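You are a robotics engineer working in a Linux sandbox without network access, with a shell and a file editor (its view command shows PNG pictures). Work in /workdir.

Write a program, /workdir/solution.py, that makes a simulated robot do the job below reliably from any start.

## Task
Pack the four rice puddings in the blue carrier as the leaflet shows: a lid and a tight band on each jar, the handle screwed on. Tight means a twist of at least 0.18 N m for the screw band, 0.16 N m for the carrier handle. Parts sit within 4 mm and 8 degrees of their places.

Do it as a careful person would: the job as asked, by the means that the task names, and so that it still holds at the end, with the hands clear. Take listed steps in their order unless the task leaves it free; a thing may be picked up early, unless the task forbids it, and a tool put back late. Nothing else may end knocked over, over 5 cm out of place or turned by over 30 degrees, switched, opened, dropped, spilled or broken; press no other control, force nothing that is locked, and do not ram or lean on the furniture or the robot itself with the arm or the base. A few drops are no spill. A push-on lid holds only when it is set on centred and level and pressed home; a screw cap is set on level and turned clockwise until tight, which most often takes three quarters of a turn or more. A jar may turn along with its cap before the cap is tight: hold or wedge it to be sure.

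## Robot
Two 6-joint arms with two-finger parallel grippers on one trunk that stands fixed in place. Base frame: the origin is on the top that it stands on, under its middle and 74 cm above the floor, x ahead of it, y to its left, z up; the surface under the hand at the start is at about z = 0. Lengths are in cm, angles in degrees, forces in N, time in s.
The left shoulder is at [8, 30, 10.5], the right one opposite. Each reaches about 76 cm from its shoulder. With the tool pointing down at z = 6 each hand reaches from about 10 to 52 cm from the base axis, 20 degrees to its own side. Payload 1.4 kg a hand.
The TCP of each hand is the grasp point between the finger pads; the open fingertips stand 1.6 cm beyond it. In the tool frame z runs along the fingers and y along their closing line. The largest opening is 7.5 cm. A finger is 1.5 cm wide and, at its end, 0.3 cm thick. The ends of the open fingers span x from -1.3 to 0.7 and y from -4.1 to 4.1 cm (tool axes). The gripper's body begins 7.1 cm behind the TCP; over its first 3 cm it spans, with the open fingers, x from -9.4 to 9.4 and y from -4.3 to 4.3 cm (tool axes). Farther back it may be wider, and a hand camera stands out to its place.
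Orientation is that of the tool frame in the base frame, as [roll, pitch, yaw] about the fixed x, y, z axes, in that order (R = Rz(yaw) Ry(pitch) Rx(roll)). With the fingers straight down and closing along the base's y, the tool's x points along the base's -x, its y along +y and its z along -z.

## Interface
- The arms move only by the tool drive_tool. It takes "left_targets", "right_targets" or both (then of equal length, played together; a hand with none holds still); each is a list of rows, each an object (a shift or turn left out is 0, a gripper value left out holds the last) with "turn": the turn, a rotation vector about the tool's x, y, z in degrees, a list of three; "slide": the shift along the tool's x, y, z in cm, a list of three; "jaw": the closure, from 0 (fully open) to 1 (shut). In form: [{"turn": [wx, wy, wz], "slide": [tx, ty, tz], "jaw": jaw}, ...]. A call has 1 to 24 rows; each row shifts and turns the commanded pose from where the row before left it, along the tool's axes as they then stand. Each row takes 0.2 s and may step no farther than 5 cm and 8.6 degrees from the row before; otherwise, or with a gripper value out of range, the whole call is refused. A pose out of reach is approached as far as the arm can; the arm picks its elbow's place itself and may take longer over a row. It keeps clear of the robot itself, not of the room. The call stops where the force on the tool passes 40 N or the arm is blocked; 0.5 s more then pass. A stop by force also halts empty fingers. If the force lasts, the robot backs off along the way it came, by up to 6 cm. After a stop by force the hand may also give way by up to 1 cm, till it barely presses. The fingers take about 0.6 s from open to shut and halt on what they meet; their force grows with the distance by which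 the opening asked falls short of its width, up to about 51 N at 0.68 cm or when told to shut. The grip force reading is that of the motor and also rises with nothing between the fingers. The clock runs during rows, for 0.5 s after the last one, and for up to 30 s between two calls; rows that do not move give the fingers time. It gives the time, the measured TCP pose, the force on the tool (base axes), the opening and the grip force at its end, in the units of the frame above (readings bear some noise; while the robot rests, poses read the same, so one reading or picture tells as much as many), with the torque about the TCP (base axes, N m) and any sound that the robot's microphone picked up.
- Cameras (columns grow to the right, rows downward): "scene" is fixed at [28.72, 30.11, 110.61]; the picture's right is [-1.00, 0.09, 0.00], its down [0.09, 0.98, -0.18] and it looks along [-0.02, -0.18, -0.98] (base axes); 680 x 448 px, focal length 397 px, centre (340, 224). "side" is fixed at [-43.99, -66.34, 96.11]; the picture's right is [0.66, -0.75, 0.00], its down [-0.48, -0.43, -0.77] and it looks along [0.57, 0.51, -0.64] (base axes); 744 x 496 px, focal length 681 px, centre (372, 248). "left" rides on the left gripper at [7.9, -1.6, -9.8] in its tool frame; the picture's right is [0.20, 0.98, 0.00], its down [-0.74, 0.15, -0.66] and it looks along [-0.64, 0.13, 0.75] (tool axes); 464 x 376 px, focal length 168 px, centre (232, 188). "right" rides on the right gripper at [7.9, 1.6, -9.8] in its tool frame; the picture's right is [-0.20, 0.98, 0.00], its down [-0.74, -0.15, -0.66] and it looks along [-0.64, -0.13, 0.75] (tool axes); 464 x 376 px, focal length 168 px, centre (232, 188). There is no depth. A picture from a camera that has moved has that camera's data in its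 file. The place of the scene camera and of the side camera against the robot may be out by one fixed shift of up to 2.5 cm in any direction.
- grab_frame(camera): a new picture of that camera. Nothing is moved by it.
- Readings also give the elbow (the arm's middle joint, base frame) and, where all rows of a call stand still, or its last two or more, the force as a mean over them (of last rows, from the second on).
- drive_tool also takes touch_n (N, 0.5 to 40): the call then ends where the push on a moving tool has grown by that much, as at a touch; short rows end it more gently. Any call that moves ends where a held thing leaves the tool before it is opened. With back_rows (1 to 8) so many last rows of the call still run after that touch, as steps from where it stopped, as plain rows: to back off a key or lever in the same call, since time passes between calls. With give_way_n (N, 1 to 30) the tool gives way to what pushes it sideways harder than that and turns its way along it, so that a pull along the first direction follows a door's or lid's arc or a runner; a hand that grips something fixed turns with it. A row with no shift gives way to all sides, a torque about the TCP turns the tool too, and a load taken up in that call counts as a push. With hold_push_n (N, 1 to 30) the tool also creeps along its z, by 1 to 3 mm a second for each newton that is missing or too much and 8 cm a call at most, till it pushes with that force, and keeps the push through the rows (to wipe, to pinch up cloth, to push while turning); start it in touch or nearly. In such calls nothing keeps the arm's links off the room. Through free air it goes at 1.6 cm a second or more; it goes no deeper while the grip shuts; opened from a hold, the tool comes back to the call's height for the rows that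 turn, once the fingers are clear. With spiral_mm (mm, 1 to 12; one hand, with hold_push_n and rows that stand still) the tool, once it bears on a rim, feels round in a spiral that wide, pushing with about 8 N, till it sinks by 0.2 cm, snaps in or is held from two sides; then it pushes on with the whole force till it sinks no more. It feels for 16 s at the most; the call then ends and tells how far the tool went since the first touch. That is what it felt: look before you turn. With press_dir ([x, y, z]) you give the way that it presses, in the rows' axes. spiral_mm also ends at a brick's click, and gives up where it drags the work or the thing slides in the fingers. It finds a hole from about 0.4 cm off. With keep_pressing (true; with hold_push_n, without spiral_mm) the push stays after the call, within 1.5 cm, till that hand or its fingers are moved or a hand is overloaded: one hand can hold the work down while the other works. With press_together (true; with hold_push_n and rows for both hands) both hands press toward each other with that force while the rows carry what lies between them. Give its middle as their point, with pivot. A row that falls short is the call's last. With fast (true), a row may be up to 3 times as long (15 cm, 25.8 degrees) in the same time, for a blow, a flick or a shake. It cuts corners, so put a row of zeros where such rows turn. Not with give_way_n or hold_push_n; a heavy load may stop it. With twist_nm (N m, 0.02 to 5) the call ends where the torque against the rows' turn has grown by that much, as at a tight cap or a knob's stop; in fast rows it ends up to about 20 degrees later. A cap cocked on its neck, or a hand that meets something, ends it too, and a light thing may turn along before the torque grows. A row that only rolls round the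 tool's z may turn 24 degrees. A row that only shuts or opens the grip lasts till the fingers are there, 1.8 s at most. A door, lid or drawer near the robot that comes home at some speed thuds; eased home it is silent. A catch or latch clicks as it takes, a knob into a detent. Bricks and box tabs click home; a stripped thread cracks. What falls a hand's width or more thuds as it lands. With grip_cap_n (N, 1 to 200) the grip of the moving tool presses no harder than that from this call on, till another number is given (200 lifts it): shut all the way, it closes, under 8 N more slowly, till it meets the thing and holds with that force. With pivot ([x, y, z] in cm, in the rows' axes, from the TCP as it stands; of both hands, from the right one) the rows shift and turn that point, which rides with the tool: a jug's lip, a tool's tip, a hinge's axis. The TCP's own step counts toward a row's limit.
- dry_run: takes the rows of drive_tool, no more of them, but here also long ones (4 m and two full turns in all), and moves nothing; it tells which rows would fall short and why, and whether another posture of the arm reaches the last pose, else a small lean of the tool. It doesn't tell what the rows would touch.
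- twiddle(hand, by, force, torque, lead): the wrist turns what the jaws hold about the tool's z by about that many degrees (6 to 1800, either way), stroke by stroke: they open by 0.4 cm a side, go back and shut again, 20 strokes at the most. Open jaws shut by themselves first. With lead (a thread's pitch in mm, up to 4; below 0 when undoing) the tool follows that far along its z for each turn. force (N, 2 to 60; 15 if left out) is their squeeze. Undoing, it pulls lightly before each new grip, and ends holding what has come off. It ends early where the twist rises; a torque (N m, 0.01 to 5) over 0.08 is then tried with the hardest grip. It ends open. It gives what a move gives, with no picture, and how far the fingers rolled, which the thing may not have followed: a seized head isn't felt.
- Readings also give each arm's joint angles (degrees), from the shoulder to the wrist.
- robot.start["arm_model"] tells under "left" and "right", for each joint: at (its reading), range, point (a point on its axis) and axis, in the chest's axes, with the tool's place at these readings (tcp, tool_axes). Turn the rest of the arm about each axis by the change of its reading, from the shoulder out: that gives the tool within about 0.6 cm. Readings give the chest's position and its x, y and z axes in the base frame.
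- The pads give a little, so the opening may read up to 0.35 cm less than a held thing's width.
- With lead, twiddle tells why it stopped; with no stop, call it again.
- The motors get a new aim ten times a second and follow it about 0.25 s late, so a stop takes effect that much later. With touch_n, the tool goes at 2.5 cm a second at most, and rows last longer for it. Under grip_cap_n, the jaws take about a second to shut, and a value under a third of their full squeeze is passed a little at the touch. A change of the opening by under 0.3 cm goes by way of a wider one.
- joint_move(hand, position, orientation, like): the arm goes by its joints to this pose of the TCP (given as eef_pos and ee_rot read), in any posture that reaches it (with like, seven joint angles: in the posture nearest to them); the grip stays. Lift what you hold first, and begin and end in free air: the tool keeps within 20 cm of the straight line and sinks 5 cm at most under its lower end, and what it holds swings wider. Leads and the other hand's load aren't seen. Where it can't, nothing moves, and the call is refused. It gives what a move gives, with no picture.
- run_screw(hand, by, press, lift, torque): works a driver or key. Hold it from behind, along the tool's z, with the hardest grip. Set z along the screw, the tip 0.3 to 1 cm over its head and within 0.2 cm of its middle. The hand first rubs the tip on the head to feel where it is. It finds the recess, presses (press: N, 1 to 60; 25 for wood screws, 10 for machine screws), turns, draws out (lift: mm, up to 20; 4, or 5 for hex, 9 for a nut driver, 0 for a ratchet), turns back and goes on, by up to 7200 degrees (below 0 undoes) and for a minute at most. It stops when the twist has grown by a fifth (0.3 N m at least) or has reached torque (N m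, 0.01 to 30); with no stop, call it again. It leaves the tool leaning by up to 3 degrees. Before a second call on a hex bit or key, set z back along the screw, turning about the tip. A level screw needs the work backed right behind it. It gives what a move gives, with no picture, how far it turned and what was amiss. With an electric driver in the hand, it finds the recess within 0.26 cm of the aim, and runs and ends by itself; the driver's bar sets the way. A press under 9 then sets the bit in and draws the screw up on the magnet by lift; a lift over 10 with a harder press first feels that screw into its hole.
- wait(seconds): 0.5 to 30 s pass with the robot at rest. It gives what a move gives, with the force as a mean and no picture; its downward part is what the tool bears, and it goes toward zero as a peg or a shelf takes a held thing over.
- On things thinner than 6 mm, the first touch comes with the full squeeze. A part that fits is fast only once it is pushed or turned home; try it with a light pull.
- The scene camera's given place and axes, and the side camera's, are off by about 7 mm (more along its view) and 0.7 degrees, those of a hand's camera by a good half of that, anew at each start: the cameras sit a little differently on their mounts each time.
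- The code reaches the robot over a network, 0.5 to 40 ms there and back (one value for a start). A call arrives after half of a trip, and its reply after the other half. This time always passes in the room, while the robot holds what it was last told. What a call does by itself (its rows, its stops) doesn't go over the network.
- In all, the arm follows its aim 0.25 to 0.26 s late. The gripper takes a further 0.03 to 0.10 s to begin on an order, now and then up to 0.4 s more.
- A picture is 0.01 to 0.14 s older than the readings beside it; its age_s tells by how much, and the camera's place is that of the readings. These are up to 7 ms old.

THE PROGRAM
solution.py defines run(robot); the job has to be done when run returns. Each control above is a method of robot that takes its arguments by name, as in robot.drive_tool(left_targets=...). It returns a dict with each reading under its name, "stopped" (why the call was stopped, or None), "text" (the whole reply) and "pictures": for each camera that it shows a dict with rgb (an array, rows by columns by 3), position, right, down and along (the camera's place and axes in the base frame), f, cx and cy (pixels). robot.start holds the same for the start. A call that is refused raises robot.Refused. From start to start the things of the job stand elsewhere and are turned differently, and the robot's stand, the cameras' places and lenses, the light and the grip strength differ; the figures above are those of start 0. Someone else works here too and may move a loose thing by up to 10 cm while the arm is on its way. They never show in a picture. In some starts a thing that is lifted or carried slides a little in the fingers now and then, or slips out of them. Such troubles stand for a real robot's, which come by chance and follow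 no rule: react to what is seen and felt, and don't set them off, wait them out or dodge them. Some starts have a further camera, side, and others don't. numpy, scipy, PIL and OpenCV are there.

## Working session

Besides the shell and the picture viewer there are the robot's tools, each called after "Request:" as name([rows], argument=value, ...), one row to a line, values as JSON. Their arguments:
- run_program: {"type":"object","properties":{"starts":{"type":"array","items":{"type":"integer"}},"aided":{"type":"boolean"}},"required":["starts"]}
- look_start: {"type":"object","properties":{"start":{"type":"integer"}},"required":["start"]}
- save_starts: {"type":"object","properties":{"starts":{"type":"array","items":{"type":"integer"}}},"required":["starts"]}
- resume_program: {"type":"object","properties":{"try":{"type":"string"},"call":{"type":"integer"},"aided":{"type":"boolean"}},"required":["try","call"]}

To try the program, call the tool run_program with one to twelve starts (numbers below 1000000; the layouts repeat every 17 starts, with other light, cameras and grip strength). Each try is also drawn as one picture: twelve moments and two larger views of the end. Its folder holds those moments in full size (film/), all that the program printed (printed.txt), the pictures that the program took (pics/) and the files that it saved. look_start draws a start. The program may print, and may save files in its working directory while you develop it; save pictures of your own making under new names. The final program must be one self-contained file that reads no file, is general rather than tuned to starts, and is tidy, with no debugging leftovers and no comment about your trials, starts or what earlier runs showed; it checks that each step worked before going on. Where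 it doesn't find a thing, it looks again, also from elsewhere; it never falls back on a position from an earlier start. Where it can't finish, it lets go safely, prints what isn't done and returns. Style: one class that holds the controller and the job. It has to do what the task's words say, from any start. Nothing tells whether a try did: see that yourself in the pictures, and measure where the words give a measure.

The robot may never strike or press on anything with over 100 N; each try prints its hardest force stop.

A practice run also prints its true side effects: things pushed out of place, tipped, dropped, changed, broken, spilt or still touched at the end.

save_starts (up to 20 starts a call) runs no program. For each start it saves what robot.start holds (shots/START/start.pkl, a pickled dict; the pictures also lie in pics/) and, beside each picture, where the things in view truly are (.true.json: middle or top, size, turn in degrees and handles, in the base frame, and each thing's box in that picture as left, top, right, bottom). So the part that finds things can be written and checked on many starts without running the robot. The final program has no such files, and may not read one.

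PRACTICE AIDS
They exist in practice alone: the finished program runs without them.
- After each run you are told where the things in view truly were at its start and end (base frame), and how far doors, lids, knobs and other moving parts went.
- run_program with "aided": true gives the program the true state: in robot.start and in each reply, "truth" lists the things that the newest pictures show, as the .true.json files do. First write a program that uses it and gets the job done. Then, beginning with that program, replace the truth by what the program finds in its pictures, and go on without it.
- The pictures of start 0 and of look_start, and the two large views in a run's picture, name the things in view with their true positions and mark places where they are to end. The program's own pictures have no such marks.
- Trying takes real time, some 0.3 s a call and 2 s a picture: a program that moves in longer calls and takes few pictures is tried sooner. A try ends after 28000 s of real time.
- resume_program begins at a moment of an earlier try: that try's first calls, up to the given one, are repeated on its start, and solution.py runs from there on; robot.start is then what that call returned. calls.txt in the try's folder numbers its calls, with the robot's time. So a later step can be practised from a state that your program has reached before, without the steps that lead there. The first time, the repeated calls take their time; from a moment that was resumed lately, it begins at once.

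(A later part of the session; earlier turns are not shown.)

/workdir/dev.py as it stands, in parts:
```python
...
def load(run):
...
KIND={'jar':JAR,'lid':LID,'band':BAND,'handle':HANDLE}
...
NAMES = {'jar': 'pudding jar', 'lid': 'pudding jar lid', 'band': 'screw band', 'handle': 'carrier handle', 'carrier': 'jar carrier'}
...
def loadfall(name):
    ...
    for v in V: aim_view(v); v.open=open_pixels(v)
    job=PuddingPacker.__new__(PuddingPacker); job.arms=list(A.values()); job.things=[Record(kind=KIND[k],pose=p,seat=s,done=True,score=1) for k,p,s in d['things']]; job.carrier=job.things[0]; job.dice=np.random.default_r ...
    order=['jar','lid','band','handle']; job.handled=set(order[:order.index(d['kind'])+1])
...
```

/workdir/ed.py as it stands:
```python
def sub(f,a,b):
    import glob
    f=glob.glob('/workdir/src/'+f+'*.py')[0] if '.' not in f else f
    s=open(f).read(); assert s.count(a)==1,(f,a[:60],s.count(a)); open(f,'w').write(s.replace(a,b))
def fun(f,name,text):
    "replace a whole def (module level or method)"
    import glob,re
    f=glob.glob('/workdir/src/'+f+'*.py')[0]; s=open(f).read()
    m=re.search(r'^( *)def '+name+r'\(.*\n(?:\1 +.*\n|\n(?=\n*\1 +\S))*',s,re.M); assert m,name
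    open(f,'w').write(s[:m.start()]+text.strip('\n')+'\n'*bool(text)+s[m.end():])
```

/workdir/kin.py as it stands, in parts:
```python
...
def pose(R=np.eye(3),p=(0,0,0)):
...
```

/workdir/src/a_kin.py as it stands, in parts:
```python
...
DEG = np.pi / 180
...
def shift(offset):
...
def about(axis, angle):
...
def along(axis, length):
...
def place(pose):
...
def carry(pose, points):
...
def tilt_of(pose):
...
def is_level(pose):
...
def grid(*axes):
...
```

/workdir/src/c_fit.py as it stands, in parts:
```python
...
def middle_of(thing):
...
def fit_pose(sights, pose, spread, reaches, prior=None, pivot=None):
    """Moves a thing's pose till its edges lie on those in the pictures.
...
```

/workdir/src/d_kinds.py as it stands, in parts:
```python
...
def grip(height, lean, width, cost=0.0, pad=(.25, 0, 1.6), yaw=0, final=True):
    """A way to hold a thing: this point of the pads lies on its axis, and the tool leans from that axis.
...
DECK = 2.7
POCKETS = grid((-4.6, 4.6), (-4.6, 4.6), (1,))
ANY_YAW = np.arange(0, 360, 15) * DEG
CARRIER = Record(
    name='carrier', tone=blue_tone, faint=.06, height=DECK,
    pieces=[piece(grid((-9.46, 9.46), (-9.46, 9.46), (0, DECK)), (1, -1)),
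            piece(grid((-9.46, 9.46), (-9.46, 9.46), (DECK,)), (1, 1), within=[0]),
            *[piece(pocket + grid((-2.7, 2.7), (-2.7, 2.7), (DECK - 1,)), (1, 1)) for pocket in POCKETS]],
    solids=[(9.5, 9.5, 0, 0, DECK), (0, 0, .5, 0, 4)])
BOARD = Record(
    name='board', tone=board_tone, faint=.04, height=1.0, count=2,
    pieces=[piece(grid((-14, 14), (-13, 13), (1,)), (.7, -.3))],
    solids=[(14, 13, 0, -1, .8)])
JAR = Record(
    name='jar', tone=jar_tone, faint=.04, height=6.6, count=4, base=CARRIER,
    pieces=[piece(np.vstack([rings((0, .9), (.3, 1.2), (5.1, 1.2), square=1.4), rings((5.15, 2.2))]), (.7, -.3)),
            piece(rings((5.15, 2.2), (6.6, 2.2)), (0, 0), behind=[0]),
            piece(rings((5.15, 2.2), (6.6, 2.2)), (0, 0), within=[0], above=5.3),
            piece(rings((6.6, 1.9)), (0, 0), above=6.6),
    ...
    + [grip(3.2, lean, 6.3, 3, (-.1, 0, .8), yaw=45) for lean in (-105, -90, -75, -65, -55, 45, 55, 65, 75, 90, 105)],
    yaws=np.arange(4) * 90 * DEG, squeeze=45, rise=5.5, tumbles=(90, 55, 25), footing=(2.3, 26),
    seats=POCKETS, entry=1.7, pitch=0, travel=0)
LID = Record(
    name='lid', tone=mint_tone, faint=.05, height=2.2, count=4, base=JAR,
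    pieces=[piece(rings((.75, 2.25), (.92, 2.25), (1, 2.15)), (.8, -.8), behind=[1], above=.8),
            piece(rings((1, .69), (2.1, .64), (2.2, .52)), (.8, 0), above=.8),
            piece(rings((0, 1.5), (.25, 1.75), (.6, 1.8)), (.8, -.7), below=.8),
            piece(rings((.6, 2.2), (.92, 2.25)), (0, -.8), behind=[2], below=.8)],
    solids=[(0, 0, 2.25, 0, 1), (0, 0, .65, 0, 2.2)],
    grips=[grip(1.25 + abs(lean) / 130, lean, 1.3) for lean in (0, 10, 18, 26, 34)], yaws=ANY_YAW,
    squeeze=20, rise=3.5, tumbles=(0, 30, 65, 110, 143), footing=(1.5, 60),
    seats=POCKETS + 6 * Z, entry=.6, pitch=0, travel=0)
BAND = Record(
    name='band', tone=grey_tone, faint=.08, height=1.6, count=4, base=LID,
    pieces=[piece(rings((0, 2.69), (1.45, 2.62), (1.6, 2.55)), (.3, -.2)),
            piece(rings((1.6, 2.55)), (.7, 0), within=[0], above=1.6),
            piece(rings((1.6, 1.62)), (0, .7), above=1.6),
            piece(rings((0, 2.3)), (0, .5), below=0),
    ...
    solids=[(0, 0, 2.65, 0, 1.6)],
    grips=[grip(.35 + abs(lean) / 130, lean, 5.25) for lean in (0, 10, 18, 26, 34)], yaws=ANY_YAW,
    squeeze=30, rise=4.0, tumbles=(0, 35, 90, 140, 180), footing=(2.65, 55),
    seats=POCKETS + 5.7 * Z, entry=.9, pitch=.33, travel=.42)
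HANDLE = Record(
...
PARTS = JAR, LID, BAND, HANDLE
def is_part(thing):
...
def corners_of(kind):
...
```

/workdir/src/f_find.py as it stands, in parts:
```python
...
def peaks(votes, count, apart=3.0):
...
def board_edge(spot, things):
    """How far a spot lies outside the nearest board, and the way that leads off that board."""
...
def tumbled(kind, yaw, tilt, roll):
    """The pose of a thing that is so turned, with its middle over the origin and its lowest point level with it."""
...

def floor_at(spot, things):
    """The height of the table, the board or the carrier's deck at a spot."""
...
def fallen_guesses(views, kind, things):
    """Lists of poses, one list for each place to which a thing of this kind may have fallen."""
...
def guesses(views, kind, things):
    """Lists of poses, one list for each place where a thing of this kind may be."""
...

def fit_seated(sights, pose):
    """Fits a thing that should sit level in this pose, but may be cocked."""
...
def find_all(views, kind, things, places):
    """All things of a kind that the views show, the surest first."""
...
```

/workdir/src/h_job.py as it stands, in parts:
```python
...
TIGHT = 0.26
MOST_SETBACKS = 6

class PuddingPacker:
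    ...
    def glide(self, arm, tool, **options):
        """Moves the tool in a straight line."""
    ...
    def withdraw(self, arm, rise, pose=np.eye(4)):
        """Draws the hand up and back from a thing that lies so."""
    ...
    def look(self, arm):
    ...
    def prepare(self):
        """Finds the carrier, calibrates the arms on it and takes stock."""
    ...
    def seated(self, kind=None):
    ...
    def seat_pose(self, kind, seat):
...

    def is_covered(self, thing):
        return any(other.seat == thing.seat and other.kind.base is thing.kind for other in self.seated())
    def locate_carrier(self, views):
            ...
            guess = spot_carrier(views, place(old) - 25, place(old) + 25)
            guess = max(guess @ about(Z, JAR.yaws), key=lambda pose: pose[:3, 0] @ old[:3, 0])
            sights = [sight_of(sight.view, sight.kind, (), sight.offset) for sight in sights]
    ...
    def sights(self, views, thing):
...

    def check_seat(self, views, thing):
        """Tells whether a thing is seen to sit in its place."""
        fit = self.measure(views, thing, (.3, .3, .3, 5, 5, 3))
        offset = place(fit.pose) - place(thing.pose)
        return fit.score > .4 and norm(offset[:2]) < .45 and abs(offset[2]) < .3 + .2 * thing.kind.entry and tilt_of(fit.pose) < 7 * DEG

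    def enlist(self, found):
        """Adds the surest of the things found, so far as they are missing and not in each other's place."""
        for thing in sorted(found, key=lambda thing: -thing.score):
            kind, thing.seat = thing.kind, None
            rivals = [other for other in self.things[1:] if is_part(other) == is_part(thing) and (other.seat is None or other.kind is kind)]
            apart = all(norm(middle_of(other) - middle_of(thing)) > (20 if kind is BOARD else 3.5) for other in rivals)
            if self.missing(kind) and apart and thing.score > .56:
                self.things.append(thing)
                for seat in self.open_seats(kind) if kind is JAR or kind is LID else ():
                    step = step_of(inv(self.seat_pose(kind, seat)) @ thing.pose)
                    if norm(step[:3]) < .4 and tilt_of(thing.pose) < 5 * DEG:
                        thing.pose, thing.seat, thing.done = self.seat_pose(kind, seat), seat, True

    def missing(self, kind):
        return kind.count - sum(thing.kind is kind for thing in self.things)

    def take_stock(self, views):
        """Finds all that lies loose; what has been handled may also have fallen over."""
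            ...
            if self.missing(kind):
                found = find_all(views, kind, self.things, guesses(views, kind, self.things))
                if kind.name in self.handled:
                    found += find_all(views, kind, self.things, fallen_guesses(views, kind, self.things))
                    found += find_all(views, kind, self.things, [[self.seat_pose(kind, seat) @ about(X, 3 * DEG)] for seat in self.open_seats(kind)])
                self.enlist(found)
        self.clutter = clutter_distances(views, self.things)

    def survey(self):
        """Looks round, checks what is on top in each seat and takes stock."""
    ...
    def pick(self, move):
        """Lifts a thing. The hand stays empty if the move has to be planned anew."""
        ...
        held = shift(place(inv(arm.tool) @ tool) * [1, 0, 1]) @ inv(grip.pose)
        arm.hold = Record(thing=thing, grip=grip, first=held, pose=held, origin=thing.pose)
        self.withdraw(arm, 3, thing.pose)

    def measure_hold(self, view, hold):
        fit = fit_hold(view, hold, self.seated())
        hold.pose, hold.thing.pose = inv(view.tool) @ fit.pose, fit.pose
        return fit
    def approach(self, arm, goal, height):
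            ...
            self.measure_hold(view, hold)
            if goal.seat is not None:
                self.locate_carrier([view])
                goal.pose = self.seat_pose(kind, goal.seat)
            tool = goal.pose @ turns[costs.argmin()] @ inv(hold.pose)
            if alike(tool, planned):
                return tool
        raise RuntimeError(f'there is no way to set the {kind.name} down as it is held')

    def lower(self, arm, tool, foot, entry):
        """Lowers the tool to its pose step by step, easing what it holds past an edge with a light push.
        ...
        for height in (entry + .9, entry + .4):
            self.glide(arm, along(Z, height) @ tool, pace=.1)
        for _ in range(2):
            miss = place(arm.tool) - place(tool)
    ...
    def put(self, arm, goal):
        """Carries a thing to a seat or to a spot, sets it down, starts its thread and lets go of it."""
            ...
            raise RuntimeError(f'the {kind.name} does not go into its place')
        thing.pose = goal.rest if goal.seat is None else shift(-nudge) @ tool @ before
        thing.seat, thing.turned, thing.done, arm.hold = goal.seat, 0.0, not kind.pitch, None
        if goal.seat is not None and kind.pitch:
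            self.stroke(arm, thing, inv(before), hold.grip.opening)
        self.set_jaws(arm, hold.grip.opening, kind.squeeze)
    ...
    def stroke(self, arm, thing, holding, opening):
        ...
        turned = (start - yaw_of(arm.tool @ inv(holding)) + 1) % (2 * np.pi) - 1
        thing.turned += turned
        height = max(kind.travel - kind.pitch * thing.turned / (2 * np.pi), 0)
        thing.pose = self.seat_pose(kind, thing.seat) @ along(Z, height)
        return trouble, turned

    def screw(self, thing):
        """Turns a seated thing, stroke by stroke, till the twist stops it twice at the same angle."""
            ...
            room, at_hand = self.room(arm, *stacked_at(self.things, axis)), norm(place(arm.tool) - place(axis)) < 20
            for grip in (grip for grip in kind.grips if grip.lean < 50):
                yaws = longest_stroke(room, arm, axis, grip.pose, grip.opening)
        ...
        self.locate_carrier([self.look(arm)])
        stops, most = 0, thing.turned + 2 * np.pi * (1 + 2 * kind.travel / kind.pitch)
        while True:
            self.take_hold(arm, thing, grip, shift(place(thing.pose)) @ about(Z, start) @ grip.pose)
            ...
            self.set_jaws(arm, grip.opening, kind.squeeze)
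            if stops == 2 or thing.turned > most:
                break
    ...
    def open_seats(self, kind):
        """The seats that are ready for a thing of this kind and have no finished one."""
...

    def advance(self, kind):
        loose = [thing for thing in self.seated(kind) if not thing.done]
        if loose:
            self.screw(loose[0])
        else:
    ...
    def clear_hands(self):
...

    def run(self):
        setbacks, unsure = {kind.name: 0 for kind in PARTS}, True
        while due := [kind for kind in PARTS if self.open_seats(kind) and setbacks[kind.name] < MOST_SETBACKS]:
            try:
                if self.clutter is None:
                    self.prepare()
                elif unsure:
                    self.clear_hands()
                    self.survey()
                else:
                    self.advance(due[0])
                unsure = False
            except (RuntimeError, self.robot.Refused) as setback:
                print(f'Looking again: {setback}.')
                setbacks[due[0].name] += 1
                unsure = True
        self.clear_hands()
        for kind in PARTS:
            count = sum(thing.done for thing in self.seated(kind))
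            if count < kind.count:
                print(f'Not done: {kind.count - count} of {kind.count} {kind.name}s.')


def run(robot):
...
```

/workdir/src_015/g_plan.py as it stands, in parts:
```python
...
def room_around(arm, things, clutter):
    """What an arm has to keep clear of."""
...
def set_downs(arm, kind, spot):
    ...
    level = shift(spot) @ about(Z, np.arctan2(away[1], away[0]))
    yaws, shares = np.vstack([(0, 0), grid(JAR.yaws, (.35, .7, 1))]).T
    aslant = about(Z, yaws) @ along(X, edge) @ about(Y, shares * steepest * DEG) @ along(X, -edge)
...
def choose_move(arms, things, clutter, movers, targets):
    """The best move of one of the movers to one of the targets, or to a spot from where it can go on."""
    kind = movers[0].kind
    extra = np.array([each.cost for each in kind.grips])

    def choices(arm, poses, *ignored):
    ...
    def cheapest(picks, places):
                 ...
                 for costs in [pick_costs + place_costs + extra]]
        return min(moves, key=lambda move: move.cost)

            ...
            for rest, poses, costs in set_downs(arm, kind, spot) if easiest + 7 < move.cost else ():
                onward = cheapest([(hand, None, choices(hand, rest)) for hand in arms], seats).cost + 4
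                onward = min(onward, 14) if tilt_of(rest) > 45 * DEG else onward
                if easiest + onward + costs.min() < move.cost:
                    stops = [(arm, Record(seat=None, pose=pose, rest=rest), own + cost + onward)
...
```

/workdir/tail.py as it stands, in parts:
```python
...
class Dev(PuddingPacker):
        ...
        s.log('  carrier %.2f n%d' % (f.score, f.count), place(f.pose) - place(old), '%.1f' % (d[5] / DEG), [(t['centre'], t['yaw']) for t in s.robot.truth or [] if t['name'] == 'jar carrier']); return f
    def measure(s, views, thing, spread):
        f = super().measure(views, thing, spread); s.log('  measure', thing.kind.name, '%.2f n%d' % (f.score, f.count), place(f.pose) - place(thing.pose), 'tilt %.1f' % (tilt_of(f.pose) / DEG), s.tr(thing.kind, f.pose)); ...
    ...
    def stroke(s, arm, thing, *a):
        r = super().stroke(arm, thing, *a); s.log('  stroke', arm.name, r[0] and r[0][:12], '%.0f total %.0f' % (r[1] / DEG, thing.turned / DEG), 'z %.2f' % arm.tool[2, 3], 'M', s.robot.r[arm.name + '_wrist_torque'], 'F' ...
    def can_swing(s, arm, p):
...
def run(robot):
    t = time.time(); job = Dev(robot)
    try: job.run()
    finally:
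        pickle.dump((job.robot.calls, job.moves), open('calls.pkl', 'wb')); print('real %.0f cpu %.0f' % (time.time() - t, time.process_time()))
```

```bash
cd /workdir && python - <<'E'
from ed import sub, fun
fun('f','fit_seated','''def cocked(pose):
    """The poses in which a thing may have caught on the edge of its seat."""
    return pose @ along(Z, .35) @ about(Z, QUARTERS) @ about(X, 10 * DEG) @ about(Z, -QUARTERS)


def fit_seated(sights, pose):
    fits = [fit_pose(sights, guess, (.4, .4, .4, 15, 15, 3), (4, 3, 2, 1.2, 1, 1), prior=pose)
            for guess in (pose, *cocked(pose))]
    return max(fits, key=lambda fit: fit.score)
''')
fun('f','floor_at','''def carrier_edge(spot, things):
    """How far a spot lies outside the carrier, which is the first of the things."""
    return abs(place(inv(things[0].pose) @ shift(spot))[:2]).max() - 9.5


def floor_at(spot, things):
    """The height of the table, the board or the carrier's deck at a spot."""
    return DECK if carrier_edge(spot, things) < 0 else 1.0 * (board_edge(spot, things)[0] < 0)
''')
sub('d', "ANY_YAW = np.arange(0, 360, 15) * DEG", "ANY_YAW, QUARTERS = np.arange(0, 360, 15) * DEG, np.arange(0, 360, 90) * DEG")
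sub('d', "yaws=np.arange(4) * 90 * DEG", "yaws=QUARTERS")
sub('g', "grid(JAR.yaws,", "grid(QUARTERS,")
sub('h', "about(Z, JAR.yaws)", "about(Z, QUARTERS)")
sub('d', """lean, 1.3) for lean in (0, 10, 18, 26, 34)], yaws=ANY_YAW,
    squeeze=20""", """lean, 1.3) for lean in (0, 10, 18, 26, 34)]
    + [grip(.78, lean, 4.5, 2, (0, 0, 1.1), final=False) for lean in (-108, -95, 95, 108)],
    yaws=ANY_YAW, squeeze=20""")
sub('d', """lean, 5.25) for lean in (0, 10, 18, 26, 34)], yaws=ANY_YAW,
    squeeze=30""", """lean, 5.25) for lean in (0, 10, 18, 26, 34)]
    + [grip(.8, lean, 5.25, 2, (pad, 0, 1.35), final=False) for lean, pad in ((-136, .25), (-90, 0), (90, 0), (142, -.35))],
    yaws=ANY_YAW, squeeze=30""")
sub('h', "if grip.lean < 50)", "if grip.final)")
sub('g', '''    """The best move of one of the movers to one of the targets, or to a spot from where it can go on."""''',
 '''    """The best move of one of the movers to one of the targets, or to a spot from where it can go on.

    With no targets, any spot where it stands upright will do.
    """''')
sub('g', "        return min(moves, key=lambda move: move.cost)", "        return min(moves, key=lambda move: move.cost, default=Record(cost=np.inf))")
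sub('g', """                onward = cheapest([(hand, None, choices(hand, rest)) for hand in arms], seats).cost + 4
                onward = min(onward, 14) if tilt_of(rest) > 45 * DEG else onward
""", """                onward = cheapest([(hand, None, choices(hand, rest)) for hand in arms], seats).cost + 4
                onward = min(onward, 14) if not is_level(rest) else onward if targets else 4
""")
fun('h','check_seat','''    def check_seat(self, views, thing):
        """Tells whether a thing is seen to sit level and at the right depth in its place."""
        fit = fit_seated(self.sights(views, thing), thing.pose)
        offset = place(fit.pose) - place(thing.pose)
        return (fit.score > .4 and norm(offset[:2]) < .6 and abs(offset[2]) < .3 + .2 * thing.kind.entry
                and tilt_of(fit.pose) < 6 * DEG)
''')
fun('h','enlist','''    def enlist(self, found):
        """Adds the surest of the things found, so far as they are missing and not in each other's place."""
        for thing in sorted(found, key=lambda thing: -thing.score):
            kind, thing.seat, thing.riders = thing.kind, None, []
            rivals = [other for other in self.things[1:]
                      if is_part(other) == is_part(thing) and (other.seat is None or other.kind is kind)]
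            apart = all(norm(middle_of(other) - middle_of(thing)) > (20 if kind is BOARD else 3.5) for other in rivals)
            if self.missing(kind) and apart and thing.score > .56:
                for seat in self.open_seats(kind) if is_part(thing) else ():
                    offset = place(thing.pose) - place(self.seat_pose(kind, seat))
                    if norm(offset - kind.travel / 2 * Z) < .7 and tilt_of(thing.pose) < 5 * DEG:
                        self.seat(thing, seat, np.clip(offset[2], 0, kind.travel))
                thing.stray = kind.name in self.handled and carrier_edge(middle_of(thing), self.things) < 4.5
                self.things.append(thing)
''')
sub('h', '''    def is_covered(''', '''    def seat(self, thing, seat, height):
        """Notes that a thing is in a seat, and how high it still stands on its thread."""
        thing.seat, thing.height, thing.done = seat, height, not thing.kind.pitch
        thing.pose = self.seat_pose(thing.kind, seat) @ along(Z, max(height, 0))

    def loose(self):
        return [thing for thing in self.things if is_part(thing) and thing.seat is None]

    def is_covered(''')
sub('h', '''                found = find_all(views, kind, self.things, guesses(views, kind, self.things))
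                if kind.name in self.handled:
                    found += find_all(views, kind, self.things, fallen_guesses(views, kind, self.things))
                    found += find_all(views, kind, self.things, [[self.seat_pose(kind, seat) @ about(X, 3 * DEG)] for seat in self.open_seats(kind)])
                self.enlist(found)
''', '''                places = list(guesses(views, kind, self.things))
                if kind.name in self.handled:
                    places += fallen_guesses(views, kind, self.things)
                    places += [cocked(self.seat_pose(kind, seat)) for seat in self.open_seats(kind)]
                self.enlist(find_all(views, kind, self.things, places))
''')
sub('h', '''origin=thing.pose)
        self.withdraw(arm, 3, thing.pose)''', '''origin=thing.pose)
        if thing.seat is not None:
            thing.riders = without(stacked_at(self.things, thing.pose), thing)
            self.things, thing.seat = without(self.things, *thing.riders), None
            self.glide(arm, along(Z, 2) @ arm.tool, pace=.15, trust=0)
        self.withdraw(arm, 3, thing.pose)''')
sub('h', '''        thing.pose = goal.rest if goal.seat is None else shift(-nudge) @ tool @ before
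        thing.seat, thing.turned, thing.done, arm.hold = goal.seat, 0.0, not kind.pitch, None
        if goal.seat is not None and kind.pitch:
''', '''        if goal.seat is not None:
            self.seat(thing, goal.seat, kind.travel)
            for rider in thing.riders:
                self.seat(rider, goal.seat, 0)
            self.things += thing.riders
        thing.pose = goal.rest if goal.seat is None else shift(-nudge) @ tool @ before
        thing.stray, arm.hold = False, None
        if goal.seat is not None and kind.pitch:
''')
fun('h','bring','''    def make_way(self, stuck):
        """A move that takes a neighbour away from a thing that can't be gripped; for a stray, even a packed jar."""
        neighbours = without(self.loose(), stuck) + self.seated(JAR) * stuck.stray
        gaps = [norm(middle_of(thing) - middle_of(stuck)) for thing in neighbours]
        moves = (choose_move(self.arms, self.things, self.clutter, [neighbours[i]], {}) for i in np.argsort(gaps) if gaps[i] < 12)
        return next(filter(None, moves), None)

    def bring(self, kind):
        """Moves one loose thing to a free seat, or a step nearer to it. What has strayed onto the carrier goes first."""
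        movers = [thing for thing in self.loose() if thing.kind is kind]
        movers = [thing for thing in movers if thing.stray] or movers
        targets = {seat: self.seat_pose(kind, seat) for seat in self.open_seats(kind)}
        move = movers and (choose_move(self.arms, self.things, self.clutter, movers, targets) or self.make_way(movers[0]))
        if not move:
            raise RuntimeError(f'no {kind.name} is seen within reach')
        self.pick(move)
        if move.arm.hold:
            self.put(move.arm, move.goal)
            if move.goal.seat is not None and not self.check_seat([self.look(move.arm)], move.thing):
                raise RuntimeError(f'the {kind.name} does not sit right')
''')
sub('h', '''        thing.turned += turned
        height = max(kind.travel - kind.pitch * thing.turned / (2 * np.pi), 0)
        thing.pose = self.seat_pose(kind, thing.seat) @ along(Z, height)
''', '''        self.seat(thing, thing.seat, thing.height - kind.pitch * turned / (2 * np.pi))
''')
sub('h', "        stops, most = 0, thing.turned + 2 * np.pi * (1 + 2 * kind.travel / kind.pitch)\n", "        stops, lowest = 0, thing.height - kind.pitch - 2 * kind.travel\n")
sub('h', "thing.turned > most", "thing.height < lowest")
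sub('h', "thing.stray = kind.name in self.handled and carrier_edge(middle_of(thing), self.things) < 4.5", "thing.stray = bool(kind.name in self.handled and carrier_edge(middle_of(thing), self.things) < 4.5)")
sub('h', "MOST_SETBACKS = 6", "PATIENCE, SETBACK = 45, 4")
fun('h','run','''    def run(self):
        """Works through the kinds in the leaflet's order. Each step takes some of its kind's patience, a setback more."""
        patience, unsure = {kind.name: PATIENCE for kind in PARTS}, True
        while due := [kind for kind in self.unfinished() if patience[kind.name] > 0]:
            try:
                if self.clutter is None:
                    self.prepare()
                elif unsure:
                    self.clear_hands()
                    self.survey()
                else:
                    self.advance(due[0])
                unsure = False
            except (RuntimeError, self.robot.Refused) as setback:
                print(f'Looking again: {setback}.')
                unsure = True
            patience[due[0].name] -= SETBACK if unsure else 1
        self.clear_hands()
        for kind in PARTS:
            count = sum(thing.done for thing in self.seated(kind))
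            if count < kind.count:
                print(f'Not done: {kind.count - count} of {kind.count} {kind.name}s.')
''')
sub('h', '''    def advance(self, kind):
        loose = [thing for thing in self.seated(kind) if not thing.done]
        if loose:
            self.screw(loose[0])''', '''    def unfinished(self):
        return [thing.kind for thing in self.loose() if thing.stray] + [kind for kind in PARTS if self.open_seats(kind)]

    def advance(self, kind):
        slack = [thing for thing in self.seated(kind) if not thing.done]
        if slack:
            self.screw(slack[0])''')
sub('h', '''            self.glide(arm, along(Z, height) @ tool, pace=.1)
        for _ in range(2):''', '''            if self.glide(arm, along(Z, height) @ tool, pace=.1, touch_n=25) or arm.tool[2, 3] > tool[2, 3] + height + .8:
                return False
        for _ in range(2):''')
# dev logging
s=open('tail.py').read()
a=s.index("    def measure(s, views"); b=s.index("    def measure_hold")
s=s[:a]+'''    def sights(s, views, thing): s.seen = thing; return super().sights(views, thing)
    def measured(s, f): thing = s.seen; s.seen = None; s.log('  measure', thing.kind.name, '%.2f n%d' % (f.score, f.count), place(f.pose) - place(thing.pose), 'tilt %.1f' % (tilt_of(f.pose) / DEG), s.tr(thing.kind, f.pose))
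    seen = None
'''+s[b:]
s=s.replace("thing.turned / DEG", "(thing.kind.travel - thing.height) / thing.kind.pitch * 360")
s=s.replace("""    t = time.time(); job = Dev(robot)
""","""    t = time.time(); job = Dev(robot)
    def spied(g):
        def f(*a):
            r = g(*a)
            if job.seen: job.measured(r)
            return r
        return f
    globals().update(refit=spied(refit), fit_seated=spied(fit_seated))
""")
open('tail.py','w').write(s)
sub('dev.py', "seat=s,done=True,score=1)", "seat=s,done=True,score=1,stray=False,riders=[])")
E
grep -n "def run" src/h_job.py; ./mk.sh
python t32.py 24_955_band 26_599_band 32_698_band 24_763_band 26_829_handle 33_755_handle 26_862_handle 21_128_jar
```

```text
512:    def run(self):
536:def run(robot):
24_955_band ['t180: d0.2 dt-0 s0.69 | t0:0.63'] false 0.55 6s
26_599_band ['t180: d0.1 dt-0 s0.69 | t7:0.62'] false 0.56 6s
32_698_band ['t180: d0.1 dt-0 s0.75 | t6:0.66'] false 0.53 6s
24_763_band ['t137: d0.2 dt2 s0.68 | t24:0.59'] false 0.58 7s
26_829_handle ['BAD t116: d2.9 dt-26 s0.69 | t70:0.59 t66:0.62'] false 0.34 6s
33_755_handle ['BAD t88: d5.1 dt-88 s1.00 | t88:0.42 t80:0.31'] false 0.34 8s
26_862_handle ['t116: d0.2 dt1 s0.81 | t90:0.65 t68:0.63'] false 0.38 7s
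21_128_jar ['t61: d0.0 dt3 s0.73 | t0:0.41'] false 0.50 14s
```

```bash
cd /workdir && cat > t36.py <<'E'
from dev import *
for name in sys.argv[1:]:
    job,V,T,kind=loadfall(name); t0=time.time()
    cache=f'fall/{name}.stock'
    if os.path.exists(cache):
        th,job.clutter=pickle.load(open(cache,'rb')); job.things=[Record(**dict(t,kind=KIND[t['kind']])) for t in th]; job.carrier=job.things[0]
    else:
        job.take_stock(V); pickle.dump(([dict(vars(t),kind=t.kind.name) for t in job.things],job.clutter),open(cache,'wb'))
        print(name,'phantoms',{k.name:np.round([max([f.score for f in find_all(V,k,job.things,[cocked(job.seat_pose(k,s))])]+[0]) for s in job.open_seats(k)],2) for k in PARTS if job.open_seats(k)})
    out=[]
    def pick(m):
        out.append('%s %s l%d c%.0f t%.0f->%s t%.0f'%(m.thing.kind.name,m.arm.name[0],m.grip.lean,m.cost,tilt_of(m.thing.pose)/DEG,m.goal.seat if m.goal.seat is not None else place(m.goal.pose)[:2].round(),tilt_of(m.goal.pose)/DEG))
        t=m.thing; t.stray=False
        if t.seat is not None: t.riders=without(stacked_at(job.things,t.pose),t); job.things=without(job.things,*t.riders); t.seat=None
        if m.goal.seat is None: t.pose=m.goal.rest
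        else: job.seat(t,m.goal.seat,0); t.done=True
    job.pick=pick; t0=time.time()
    odd=max([t for t in job.loose() if t.kind is kind],key=lambda t:(t.stray,tilt_of(t.pose)))
    try:
        for i in range(9):
            if not any(t.kind is kind for t in job.loose()) or not(job.open_seats(kind) or odd.stray): break
            job.bring(kind)
    except RuntimeError as e: out.append('FAIL')
    print(name,'%.0fs'%(time.time()-t0),'; '.join(out),flush=True)
E
python t36.py 21_128_jar 23_328_lid 23_539_band 24_420_lid 24_763_band 24_955_band > o1.txt 2>&1 & python t36.py 26_366_lid 26_599_band 26_862_handle 32_354_lid 32_698_band 33_689_handle > o2.txt 2>&1; wait; cat o1.txt o2.txt
```

```text
21_128_jar phantoms {'jar': array([0.34, 0.35, 0.51, 0.32]), 'handle': array([0.12])}
21_128_jar 4s jar r l-10 c9 t64->[ 16. -18.] t0; jar l l28 c1 t0->2 t0; jar l l20 c2 t2->3 t0; jar l l10 c2 t0->0 t0; jar l l20 c3 t2->1 t0
23_328_lid phantoms {'lid': array([0.14]), 'band': array([0.45, 0.44, 0.47]), 'handle': array([0.14])}
23_328_lid 1s handle r l15 c4 t0->[ 16. -18.] t0; lid r l26 c0 t3->3 t0
23_539_band phantoms {'lid': array([0.16]), 'band': array([0.45, 0.44, 0.47]), 'handle': array([0.13])}
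23_539_band 1s band r l18 c1 t35->0 t0; band r l18 c0 t0->1 t0; band r l18 c0 t0->2 t0
24_420_lid phantoms {'lid': array([0.14, 0.24, 0.12, 0.12]), 'handle': array([0.14])}
24_420_lid 2s lid l l34 c3 t36->3 t0; lid r l34 c1 t0->0 t0; lid l l34 c2 t0->2 t0; lid r l26 c5 t28->[16. 21.] t0; lid l l18 c0 t0->1 t0
24_763_band phantoms {'lid': array([0.27]), 'band': array([0.41, 0.44]), 'handle': array([0.14])}
24_763_band 1s band l l18 c0 t24->2 t0; band l l26 c0 t0->0 t0
24_955_band phantoms {'lid': array([0.3]), 'band': array([0.41]), 'handle': array([0.14])}
24_955_band 0s band l l34 c1 t1->0 t0
26_366_lid phantoms {'lid': array([0.12, 0.14]), 'band': array([0.36, 0.41]), 'handle': array([0.11])}
26_366_lid 4s jar l l20 c5 t0->[ 16. -12.] t0; lid r l26 c5 t0->[ 16. -45.] t0; handle l l64 c6 t0->[16. -3.] t0; FAIL
26_599_band phantoms {'lid': array([0.12]), 'band': array([0.36, 0.4 , 0.41]), 'handle': array([0.12])}
26_599_band 1s band r l26 c0 t0->0 t0; band r l26 c1 t0->2 t0; band l l34 c1 t0->3 t0
26_862_handle phantoms {'lid': array([0.13]), 'handle': array([0.16])}
26_862_handle 2s jar l l36 c6 t0->[ 16. -21.] t0; jar l l36 c6 t0->[ 16. -12.] t0; FAIL
32_354_lid phantoms {'lid': array([0.14, 0.13]), 'band': array([0.42, 0.42]), 'handle': array([0.12])}
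32_354_lid 5s jar l l20 c5 t0->[16.  0.] t0; jar l l20 c5 t0->[16.  9.] t0; jar l l20 c5 t0->[16. 18.] t0; lid l l108 c15 t142->[29. 42.] t60; lid l l18 c0 t0->0 t0
32_698_band phantoms {'lid': array([0.13]), 'band': array([0.42]), 'handle': array([0.15])}
32_698_band 12s jar l l20 c8 t0->[ 16. -21.] t9; jar l l20 c5 t0->[ 16. -12.] t0; jar l l20 c5 t0->[16. -3.] t0; jar l l20 c5 t0->[16.  6.] t0; FAIL
33_689_handle phantoms {'handle': array([0.25])}
33_689_handle 3s jar l l36 c8 t0->[ 16. -21.] t9; jar l l36 c6 t0->[16. 15.] t0; handle l l80 c6 t88->[ 28. -18.] t0; handle r l24 c0 t0->0 t0
```

```bash
cd /workdir && python - <<'E'
from ed import sub, fun
sub('h', "fit.score > .4 and", "fit.score > .5 and")
sub('h', '''                places = list(guesses(views, kind, self.things))
                if kind.name in self.handled:
                    places += fallen_guesses(views, kind, self.things)
                    places += [cocked(self.seat_pose(kind, seat)) for seat in self.open_seats(kind)]
                self.enlist(find_all(views, kind, self.things, places))
''', '''                found = find_all(views, kind, self.things, guesses(views, kind, self.things))
                if kind.name in self.handled:
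                    seats = [cocked(self.seat_pose(kind, seat)) for seat in self.open_seats(kind)]
                    found += find_all(views, kind, self.things, [*seats, *fallen_guesses(views, kind, self.things, found)])
                self.enlist(found)
''')
sub('f', '''def fallen_guesses(views, kind, things):
    """Lists of poses, one list for each place to which a thing of this kind may have fallen."""
    parts = [thing for thing in things if is_part(thing)]
''', '''def fallen_guesses(views, kind, things, found):
    """Lists of poses, one list for each doubtful find and each further place to which a thing may have fallen."""
    parts = [thing for thing in things if is_part(thing)] + found
''')
sub('f', "    for spot in peaks(np.max(votes, 0), 4):", "    for spot in [middle_of(thing) * [1, 1, 0] for thing in found if thing.score < .72] + list(peaks(np.max(votes, 0), 3)):")
sub('f', "if len(fit.scores) > 1 and norm(", "if fit.score > .56 and len(fit.scores) > 1 and norm(")
sub('f', '''    """All things of a kind that the views show, the surest first."""''', '''    """The things of a kind that the views show at these places."""''')
sub('f', "    return sorted(found, key=lambda thing: -thing.score)", "    return found")
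sub('h', " and apart and thing.score > .56:", " and apart:")
E
rm fall/*band.stock; cat t27.py; cat > t37.py <<'E'
from dev import *
for name in ('26_862_handle','26_366_lid'):
    job,V,T,kind=loadfall(name)
    th,job.clutter=pickle.load(open(f'fall/{name}.stock','rb')); things=[Record(**dict(t,kind=KIND[t['kind']])) for t in th]
    odd=max([t for t in things if t.kind is kind],key=lambda t:tilt_of(t.pose)); print(name,middle_of(odd),odd.pose[:3,2],place(things[0].pose))
    for arm in job.arms:
        print(arm.name,grip_choices(room_around(arm,[t for t in things if not is_part(t)],job.clutter),arm,kind,odd.pose)[0].round())
        print(arm.name,grip_choices(room_around(arm,[],job.clutter+30),arm,kind,odd.pose)[0].round())
E
python t37.py; python t36.py 24_763_band 24_955_band 26_599_band
```

```text
from t6 import *
import copy
rng=np.random.default_rng(int(sys.argv[1]))
for run in sys.argv[2:]:
    A,th0,cl,C=setup('009_start'+run)
    for i in range(9):
        th=[Record(**vars(t)) for t in th0]; J=[t for t in th if t.kind is JAR]; S=rng.permutation(4)
        for j,s in zip(J[:3],S): j.seat=s; j.pose=C@shift(JAR.seats[s])
        room=room_around(A[0],without(th,J[3]),cl)
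        while True:
            p=(place(C)+place(J[3].pose))/2*[1,1,0]+np.r_[rng.normal(size=2)*[9,14],0]; roll=rng.choice([0,0,45]); e=board_edge(p,th)[0]; fl=2.7 if abs(place(inv(C)@shift(p))).max()<8 else 1 if e<-1 else 0
            P=shift(p+Z*(fl+(2.6 if roll==0 else 3.17)))@about(Z,rng.uniform(0,7))@about(Y,90*DEG)@about(Z,roll*DEG)@along(Z,-3.3)
            if distances(room,carry(P,corners_of(JAR))).min()>-.05 and 10<p[0]<place(C)[0]+12: break
        J[3].pose=P; t0=time.time()
        for a in A: a.joints=a.parked; a.failures=[]
        print(run,p[:2].round(),fl,'axis %.0f'%(np.arctan2(P[1,2],P[0,2])/DEG),roll,end=' '); simulate(A,th,cl,C,[JAR]); print('%.0fs'%(time.time()-t0))
26_862_handle [45.5   6.76  3.73] [ 0.88  0.18 -0.45] [36.11  5.33  0.  ]
left [inf inf inf inf inf inf inf inf inf inf inf inf inf inf inf inf inf inf inf]
left [inf inf inf inf inf inf inf inf inf inf inf inf inf inf inf inf inf inf  0.]
right [inf inf inf inf inf inf inf inf inf inf inf inf inf inf inf inf inf inf inf]
right [inf inf inf inf inf inf inf inf inf inf inf inf inf inf inf inf inf inf inf]
26_366_lid [42.07 -6.09  1.3 ] [-0.13 -0.54 -0.83] [36.12  5.3   0.  ]
left [inf inf inf inf inf inf inf inf inf]
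left [inf inf inf inf inf inf inf inf inf]
right [inf inf inf inf inf  1. inf inf inf]
right [inf inf inf inf inf  0. inf inf inf]
24_763_band phantoms {'lid': array([0]), 'band': array([0, 0]), 'handle': array([0])}
24_763_band 8s jar l l20 c5 t0->[19. 21.] t0; jar l l20 c5 t0->[22. 33.] t0; FAIL
24_955_band phantoms {'lid': array([0]), 'band': array([0]), 'handle': array([0])}
24_955_band 0s band l l34 c1 t1->0 t0
26_599_band phantoms {'lid': array([0]), 'band': array([0, 0, 0]), 'handle': array([0])}
26_599_band 1s band r l26 c0 t0->0 t0; band r l26 c1 t0->2 t0; band l l34 c1 t0->3 t0
```

```bash
cd /workdir && python - <<'E'
from ed import sub, fun
sub('d', "for lean in (-108, -95, 95, 108)]", "for lean in (-140, -112, -97, 97, 120, 145, 170)]")
sub('d', "tumbles=(0, 30, 65, 110, 143), footing=(1.5, 60)", "tumbles=(143, 110, 65, 30, 0), footing=(1.5, 75)")
sub('d', "tumbles=(0, 35, 90, 140, 180)", "tumbles=(90, 180, 140, 35, 0)")
sub('d', "tumbles=(115, 88, 70, 45, 20)", "tumbles=(89, 115, 70, 45, 20)")
sub('d', "tumbles (its tilts after a fall)", "tumbles (its tilts after a fall; it may be laid down at the first)")
sub('d', "(4.4, 85), (4.4, 100))]", "(4.4, 85), (4.4, 100),\n                            (6.5, 110), (6.5, 130))]")
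sub('g', "tumbled(kind, yaw, 90, roll) for yaw in (-110, 110) for roll in rolls if kind is not LID]", "tumbled(kind, yaw, kind.tumbles[0], roll) for yaw in (-110, 110) for roll in rolls]")
E
cat t6.py; cat > t38.py <<'E'
from t6 import *
rng=np.random.default_rng(int(sys.argv[1])); kind=KIND[sys.argv[2]]; tilt=int(sys.argv[3])
for run in sys.argv[4:]:
    A,th0,cl,C=setup('009_start'+run)
    for i in range(4):
        th=[Record(**vars(t)) for t in th0]
        for k in PARTS:
            J=[t for t in th if t.kind is k]; S=rng.permutation(k.count)
            for j,s in zip(J[:-1] if k is kind else J,S): j.seat=s; j.pose=C@shift(k.seats[s])
            if k is kind: break
        room=room_around(A[0],without(th,J[-1]),cl)
        while True:
            p=(place(C)+place(J[-1].pose))/2*[1,1,0]+np.r_[rng.normal(size=2)*[8,10],0]
            P=shift(p+Z*floor_at(p,[Record(pose=C,kind=CARRIER)]+th))@tumbled(kind,rng.uniform(0,360),tilt,0)
            if distances(room,carry(P,corners_of(kind))).min()>-.05 and 12<p[0]<place(C)[0]+12: break
        J[-1].pose=P; t0=time.time()
        for a in A: a.joints=a.parked; a.failures=[]
        print(run,p[:2].round(),'edge %.0f'%carrier_edge(p,[Record(pose=C)]),'axis %.0f'%(np.arctan2(P[1,2],P[0,2])/DEG),end=' '); simulate(A,th,cl,C,[kind]); print('%.0fs'%(time.time()-t0),flush=True)
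E
python t38.py 0 lid 143 0 3 6 > o1.txt 2>&1 & python t38.py 0 band 180 0 3 6 > o2.txt 2>&1; wait; cat o1.txt o2.txt | cut -c1-170
```

```text
from dev import *
def simulate(A,th,cl,C,kinds=PARTS):
    for kind in kinds:
        print('|',end='')
        for it in range(9):
            tg={i:C@shift(s) for i,s in enumerate(kind.seats) if not any(t.kind is kind and t.seat==i for t in th)}
            if not tg: break
            m=choose_move(A,th,cl,[t for t in th if t.kind is kind and t.seat is None],tg)
            if m is None: print('NONE',end=' '); break
            a=m.arm; a.other.joints=a.other.parked; tool=m.thing.pose@about(Z,m.yaw)@m.grip.pose; g=hover_over(a,tool,m.thing.pose,kind.rise); G=m.goal
            if g is None: print('NOHOVER',end=' '); a.failures.append(tool); continue
            p=find_paths(room_around(a,th,cl),a,g,m.grip.opening); a.joints=g
            room=room_around(a,without(th,m.thing),cl); r2=room_around(a,without(th,m.thing,*stacked_at(th,G.pose)),cl); tool=G.pose@about(Z,grip_choices(r2,a,kind,G.pose)[1][[e is m.grip for e in kind.grips].index(True)])@m.grip.pose
            g=raised(a,tool,(kind.entry+2.8)*Z); H=inv(m.grip.pose); p2=find_paths(room,a,g,m.grip.width,carry(H,corners_of(kind)[::4]),H[:3,2] if kind is JAR else None); a.joints=raised(a,tool,kind.rise*Z)
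            print('%s%d:%.0f%s%s%s'%(a.name[0],m.grip.lean,m.cost,('R%s t%.0f'%(place(G.pose)[:2].round(),tilt_of(G.pose)/DEG))*(G.seat is None),'!'*(not p),'?'*(not p2))+('h%.0f'%true_tool(a,np.array(p2[0]))[:,2,3].max() if p2 and kind is JAR else '')+('s%d'%max(5*len(longest_stroke(room_around(b,without(th,m.thing,*stacked_at(th,G.pose)),cl),b,G.pose,e.pose,e.opening)) for b in A for e in kind.grips[1:5]) if 0 else ''),end=' ')
            m.thing.pose,m.thing.seat=G.rest if G.seat is None else G.pose,G.seat
def setup(run):
    A,V,T,C=loadcal(run); th=loadthings(run,C); cl=clutter_distances(V,th)
    for t in th: t.seat=None
    for a,b,s in((A[0],A[1],1),(A[1],A[0],-1)): a.other=b; a.parked=a.joints=PARKED*[s,1,1,1,s,s]; a.failures=[]
    return A,th,cl,C
if __name__=='__main__':
  for run in sys.argv[1:]:
    run=run.replace('runs/',''); S=setup(run); t0=time.time(); print(run[9:],end=' '); simulate(*S); print('%.0fs'%(time.time()-t0))
0 [ 33. -18.] edge 20 axis 63 |r120:14R[26. -8.] t75 l18:0 4s
0 [ 36. -13.] edge 17 axis -7 |r120:15R[26. -8.] t75 l18:0 4s
0 [34.  2.] edge 2 axis 129 |l-140:22R[22. 28.] t143 l-112:15R[23. 44.] t75 l18:0 6s
0 [35.  1.] edge 4 axis 121 |r170:23R[ 37. -18.] t143 r-112:15R[ 26. -16.] t75 l26:0 5s
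3 [ 39. -32.] edge 25 axis -134 |r-97:15R[16. -7.] t75 l18:0 2s
3 [ 36. -16.] edge 10 axis 149 |r-140:22R[ 16. -46.] t143 r120:15R[16.  7.] t75 r26:0 5s
3 [ 31. -17.] edge 11 axis 54 |r120:15R[16.  7.] t75 l18:0 4s
3 [ 42. -11.] edge 4 axis -166 |r-112:15R[ 31. -25.] t75 r26:0 2s
6 [ 34. -29.] edge 14 axis 10 |r120:15R[ 41. -27.] t75 r18:0 2s
6 [ 30. -20.] edge 6 axis -40 |r120:15R[ 23. -11.] t75 l26:0 6s
6 [21. -3.] edge 7 axis 149 |r120:14R[ 41. -27.] t75 r18:0 5s
6 [ 26. -25.] edge 10 axis 4 |r120:14R[ 29. -33.] t75 r18:0 2s
0 [21. -3.] edge 4 axis 1 |NONE 4s
0 [25. -6.] edge 6 axis -113 |NONE 4s
0 [36. -9.] edge 13 axis 19 |NONE 4s
0 [ 36. -19.] edge 22 axis -134 |NONE 4s
3 [34. -9.] edge 3 axis -87 |NONE 0s
3 [ 31. -31.] edge 25 axis -24 |NONE 2s
3 [ 35. -32.] edge 26 axis 84 |NONE 3s
3 [ 46. -31.] edge 23 axis 15 |NONE 3s
6 [ 39. -25.] edge 12 axis -26 |NONE 3s
6 [ 46. -19.] edge 7 axis 93 |NONE 0s
6 [ 42. -33.] edge 20 axis -69 |NONE 3s
6 [ 21. -15.] edge 8 axis 52 |NONE 6s
```

```bash
cd /workdir && cat > t39.py <<'E'
from dev import *
for name in sys.argv[1:]:
    job,V,T,kind=loadfall(name); job.things=[t for t in job.things if t.seat is not None or t.kind is not kind]
    t=max([t for t in T if t['name']==NAMES[kind.name]],key=lambda t:t['tilt']); print(name,t['c'],t['tilt'])
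    found = find_all(V, kind, job.things, guesses(V, kind, job.things)); G=list(fallen_guesses(V, kind, job.things,found))
    print([middle_of(Record(kind=kind,pose=g[13])).round(1).tolist() for g in G])
    for F in found,find_all(V, kind, job.things,G): print([(middle_of(f).round(1).tolist(),round(tilt_of(f.pose)/DEG),round(float(f.score),2)) for f in F])
E
python t39.py 24_955_band 26_599_band
```

```text
24_955_band [21.96 11.97  0.8 ] 180
[[21.9, 11.9, 0.8], [52.9, 5.8, 0.8], [52.9, 10.9, 0.8], [20.2, -53.3, 0.8]]
[([25.5, -19.0, 1.9], 1, 0.79), ([21.9, 11.9, 0.8], 0, 0.63)]
[([21.8, 12.1, 0.8], 180, 0.69)]
26_599_band [37.08 -8.77  1.8 ] 180
[[37.2, -8.6, 1.8], [56.5, 0.1, 0.8], [42.4, -5.9, 0.8], [56.5, -5.0, 0.8]]
[([17.3, -22.0, 0.8], 0, 0.86), ([25.7, -29.1, 1.8], 0, 0.81), ([39.3, -23.6, 1.8], 0, 0.78), ([37.2, -8.6, 1.4], 7, 0.62)]
[([37.2, -8.8, 1.8], 180, 0.7)]
```

```bash
cd /workdir && cat > t37.py <<'E'
from t6 import *
A,th,cl,C=setup('009_start0'); arm=A[1]; room=room_around(arm,[],cl+30)
BAND.grips=[grip(.8,l,5.25,2,(px,0,1.35),final=False) for l,px in [(l,px) for l in(-150,-143,-136,-129,129,136,143,150) for px in(.25,-.35)]]
print([g.lean for g in BAND.grips])
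for spot in((25,-15,0),(35,-20,0),(45,-10,0)):
    spot=np.array(spot,float); print(spot,'flat',grip_choices(room,arm,BAND,shift(spot)@tumbled(BAND,0,180,0))[0].round())
    away=spot-place(arm.base)
    for yaw in(0,45,70,110,180): print('    edge',yaw,grip_choices(room,arm,BAND,shift(spot)@about(Z,np.arctan2(away[1],away[0]))@tumbled(BAND,yaw,90,0))[0].round())
E
python t37.py
```

```text
[-150, -150, -143, -143, -136, -136, -129, -129, 129, 129, 136, 136, 143, 143, 150, 150]
[ 25. -15.   0.] flat [ 0.  1.  0.  2.  0. inf inf inf inf inf inf inf inf inf  2.  0.]
    edge 0 [inf inf inf inf inf inf inf inf  0.  0.  0.  0.  1. inf inf inf]
    edge 45 [inf inf inf inf inf inf  1.  1.  0.  0.  0.  0.  1. inf inf inf]
    edge 70 [inf inf inf inf inf inf  1.  0.  1.  1.  1.  1.  1. inf inf inf]
    edge 110 [inf inf inf inf inf inf  0.  0. inf inf inf inf inf inf inf inf]
    edge 180 [inf inf inf inf inf inf inf inf inf inf inf inf inf inf inf inf]
[ 35. -20.   0.] flat [ 0.  1.  0.  2.  0. inf inf inf inf inf inf inf inf inf  2.  1.]
    edge 0 [inf inf inf inf inf inf inf inf  0.  0.  0.  0.  0. inf inf inf]
    edge 45 [inf inf inf inf inf inf  2.  2.  0.  0.  0.  0.  1. inf inf inf]
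    edge 70 [inf inf inf inf inf inf  1.  1.  1.  1.  1.  1.  1. inf inf inf]
    edge 110 [inf inf inf inf inf inf  0.  0. inf inf inf inf inf inf inf inf]
    edge 180 [inf inf inf inf inf inf inf inf inf inf inf inf inf inf inf inf]
[ 45. -10.   0.] flat [ 0.  1.  0.  2.  0. inf inf inf inf inf inf inf inf inf  3.  1.]
    edge 0 [inf inf inf inf inf inf inf inf  0.  0.  0.  0.  0. inf inf inf]
    edge 45 [inf inf inf inf inf inf inf inf  0.  0.  0.  0.  1. inf inf inf]
    edge 70 [inf inf inf inf inf inf  1.  1.  1.  1.  1.  1.  1. inf inf inf]
    edge 110 [inf inf inf inf inf inf inf inf inf inf inf inf inf inf inf inf]
    edge 180 [inf inf inf inf inf inf inf inf inf inf inf inf inf inf inf inf]
```

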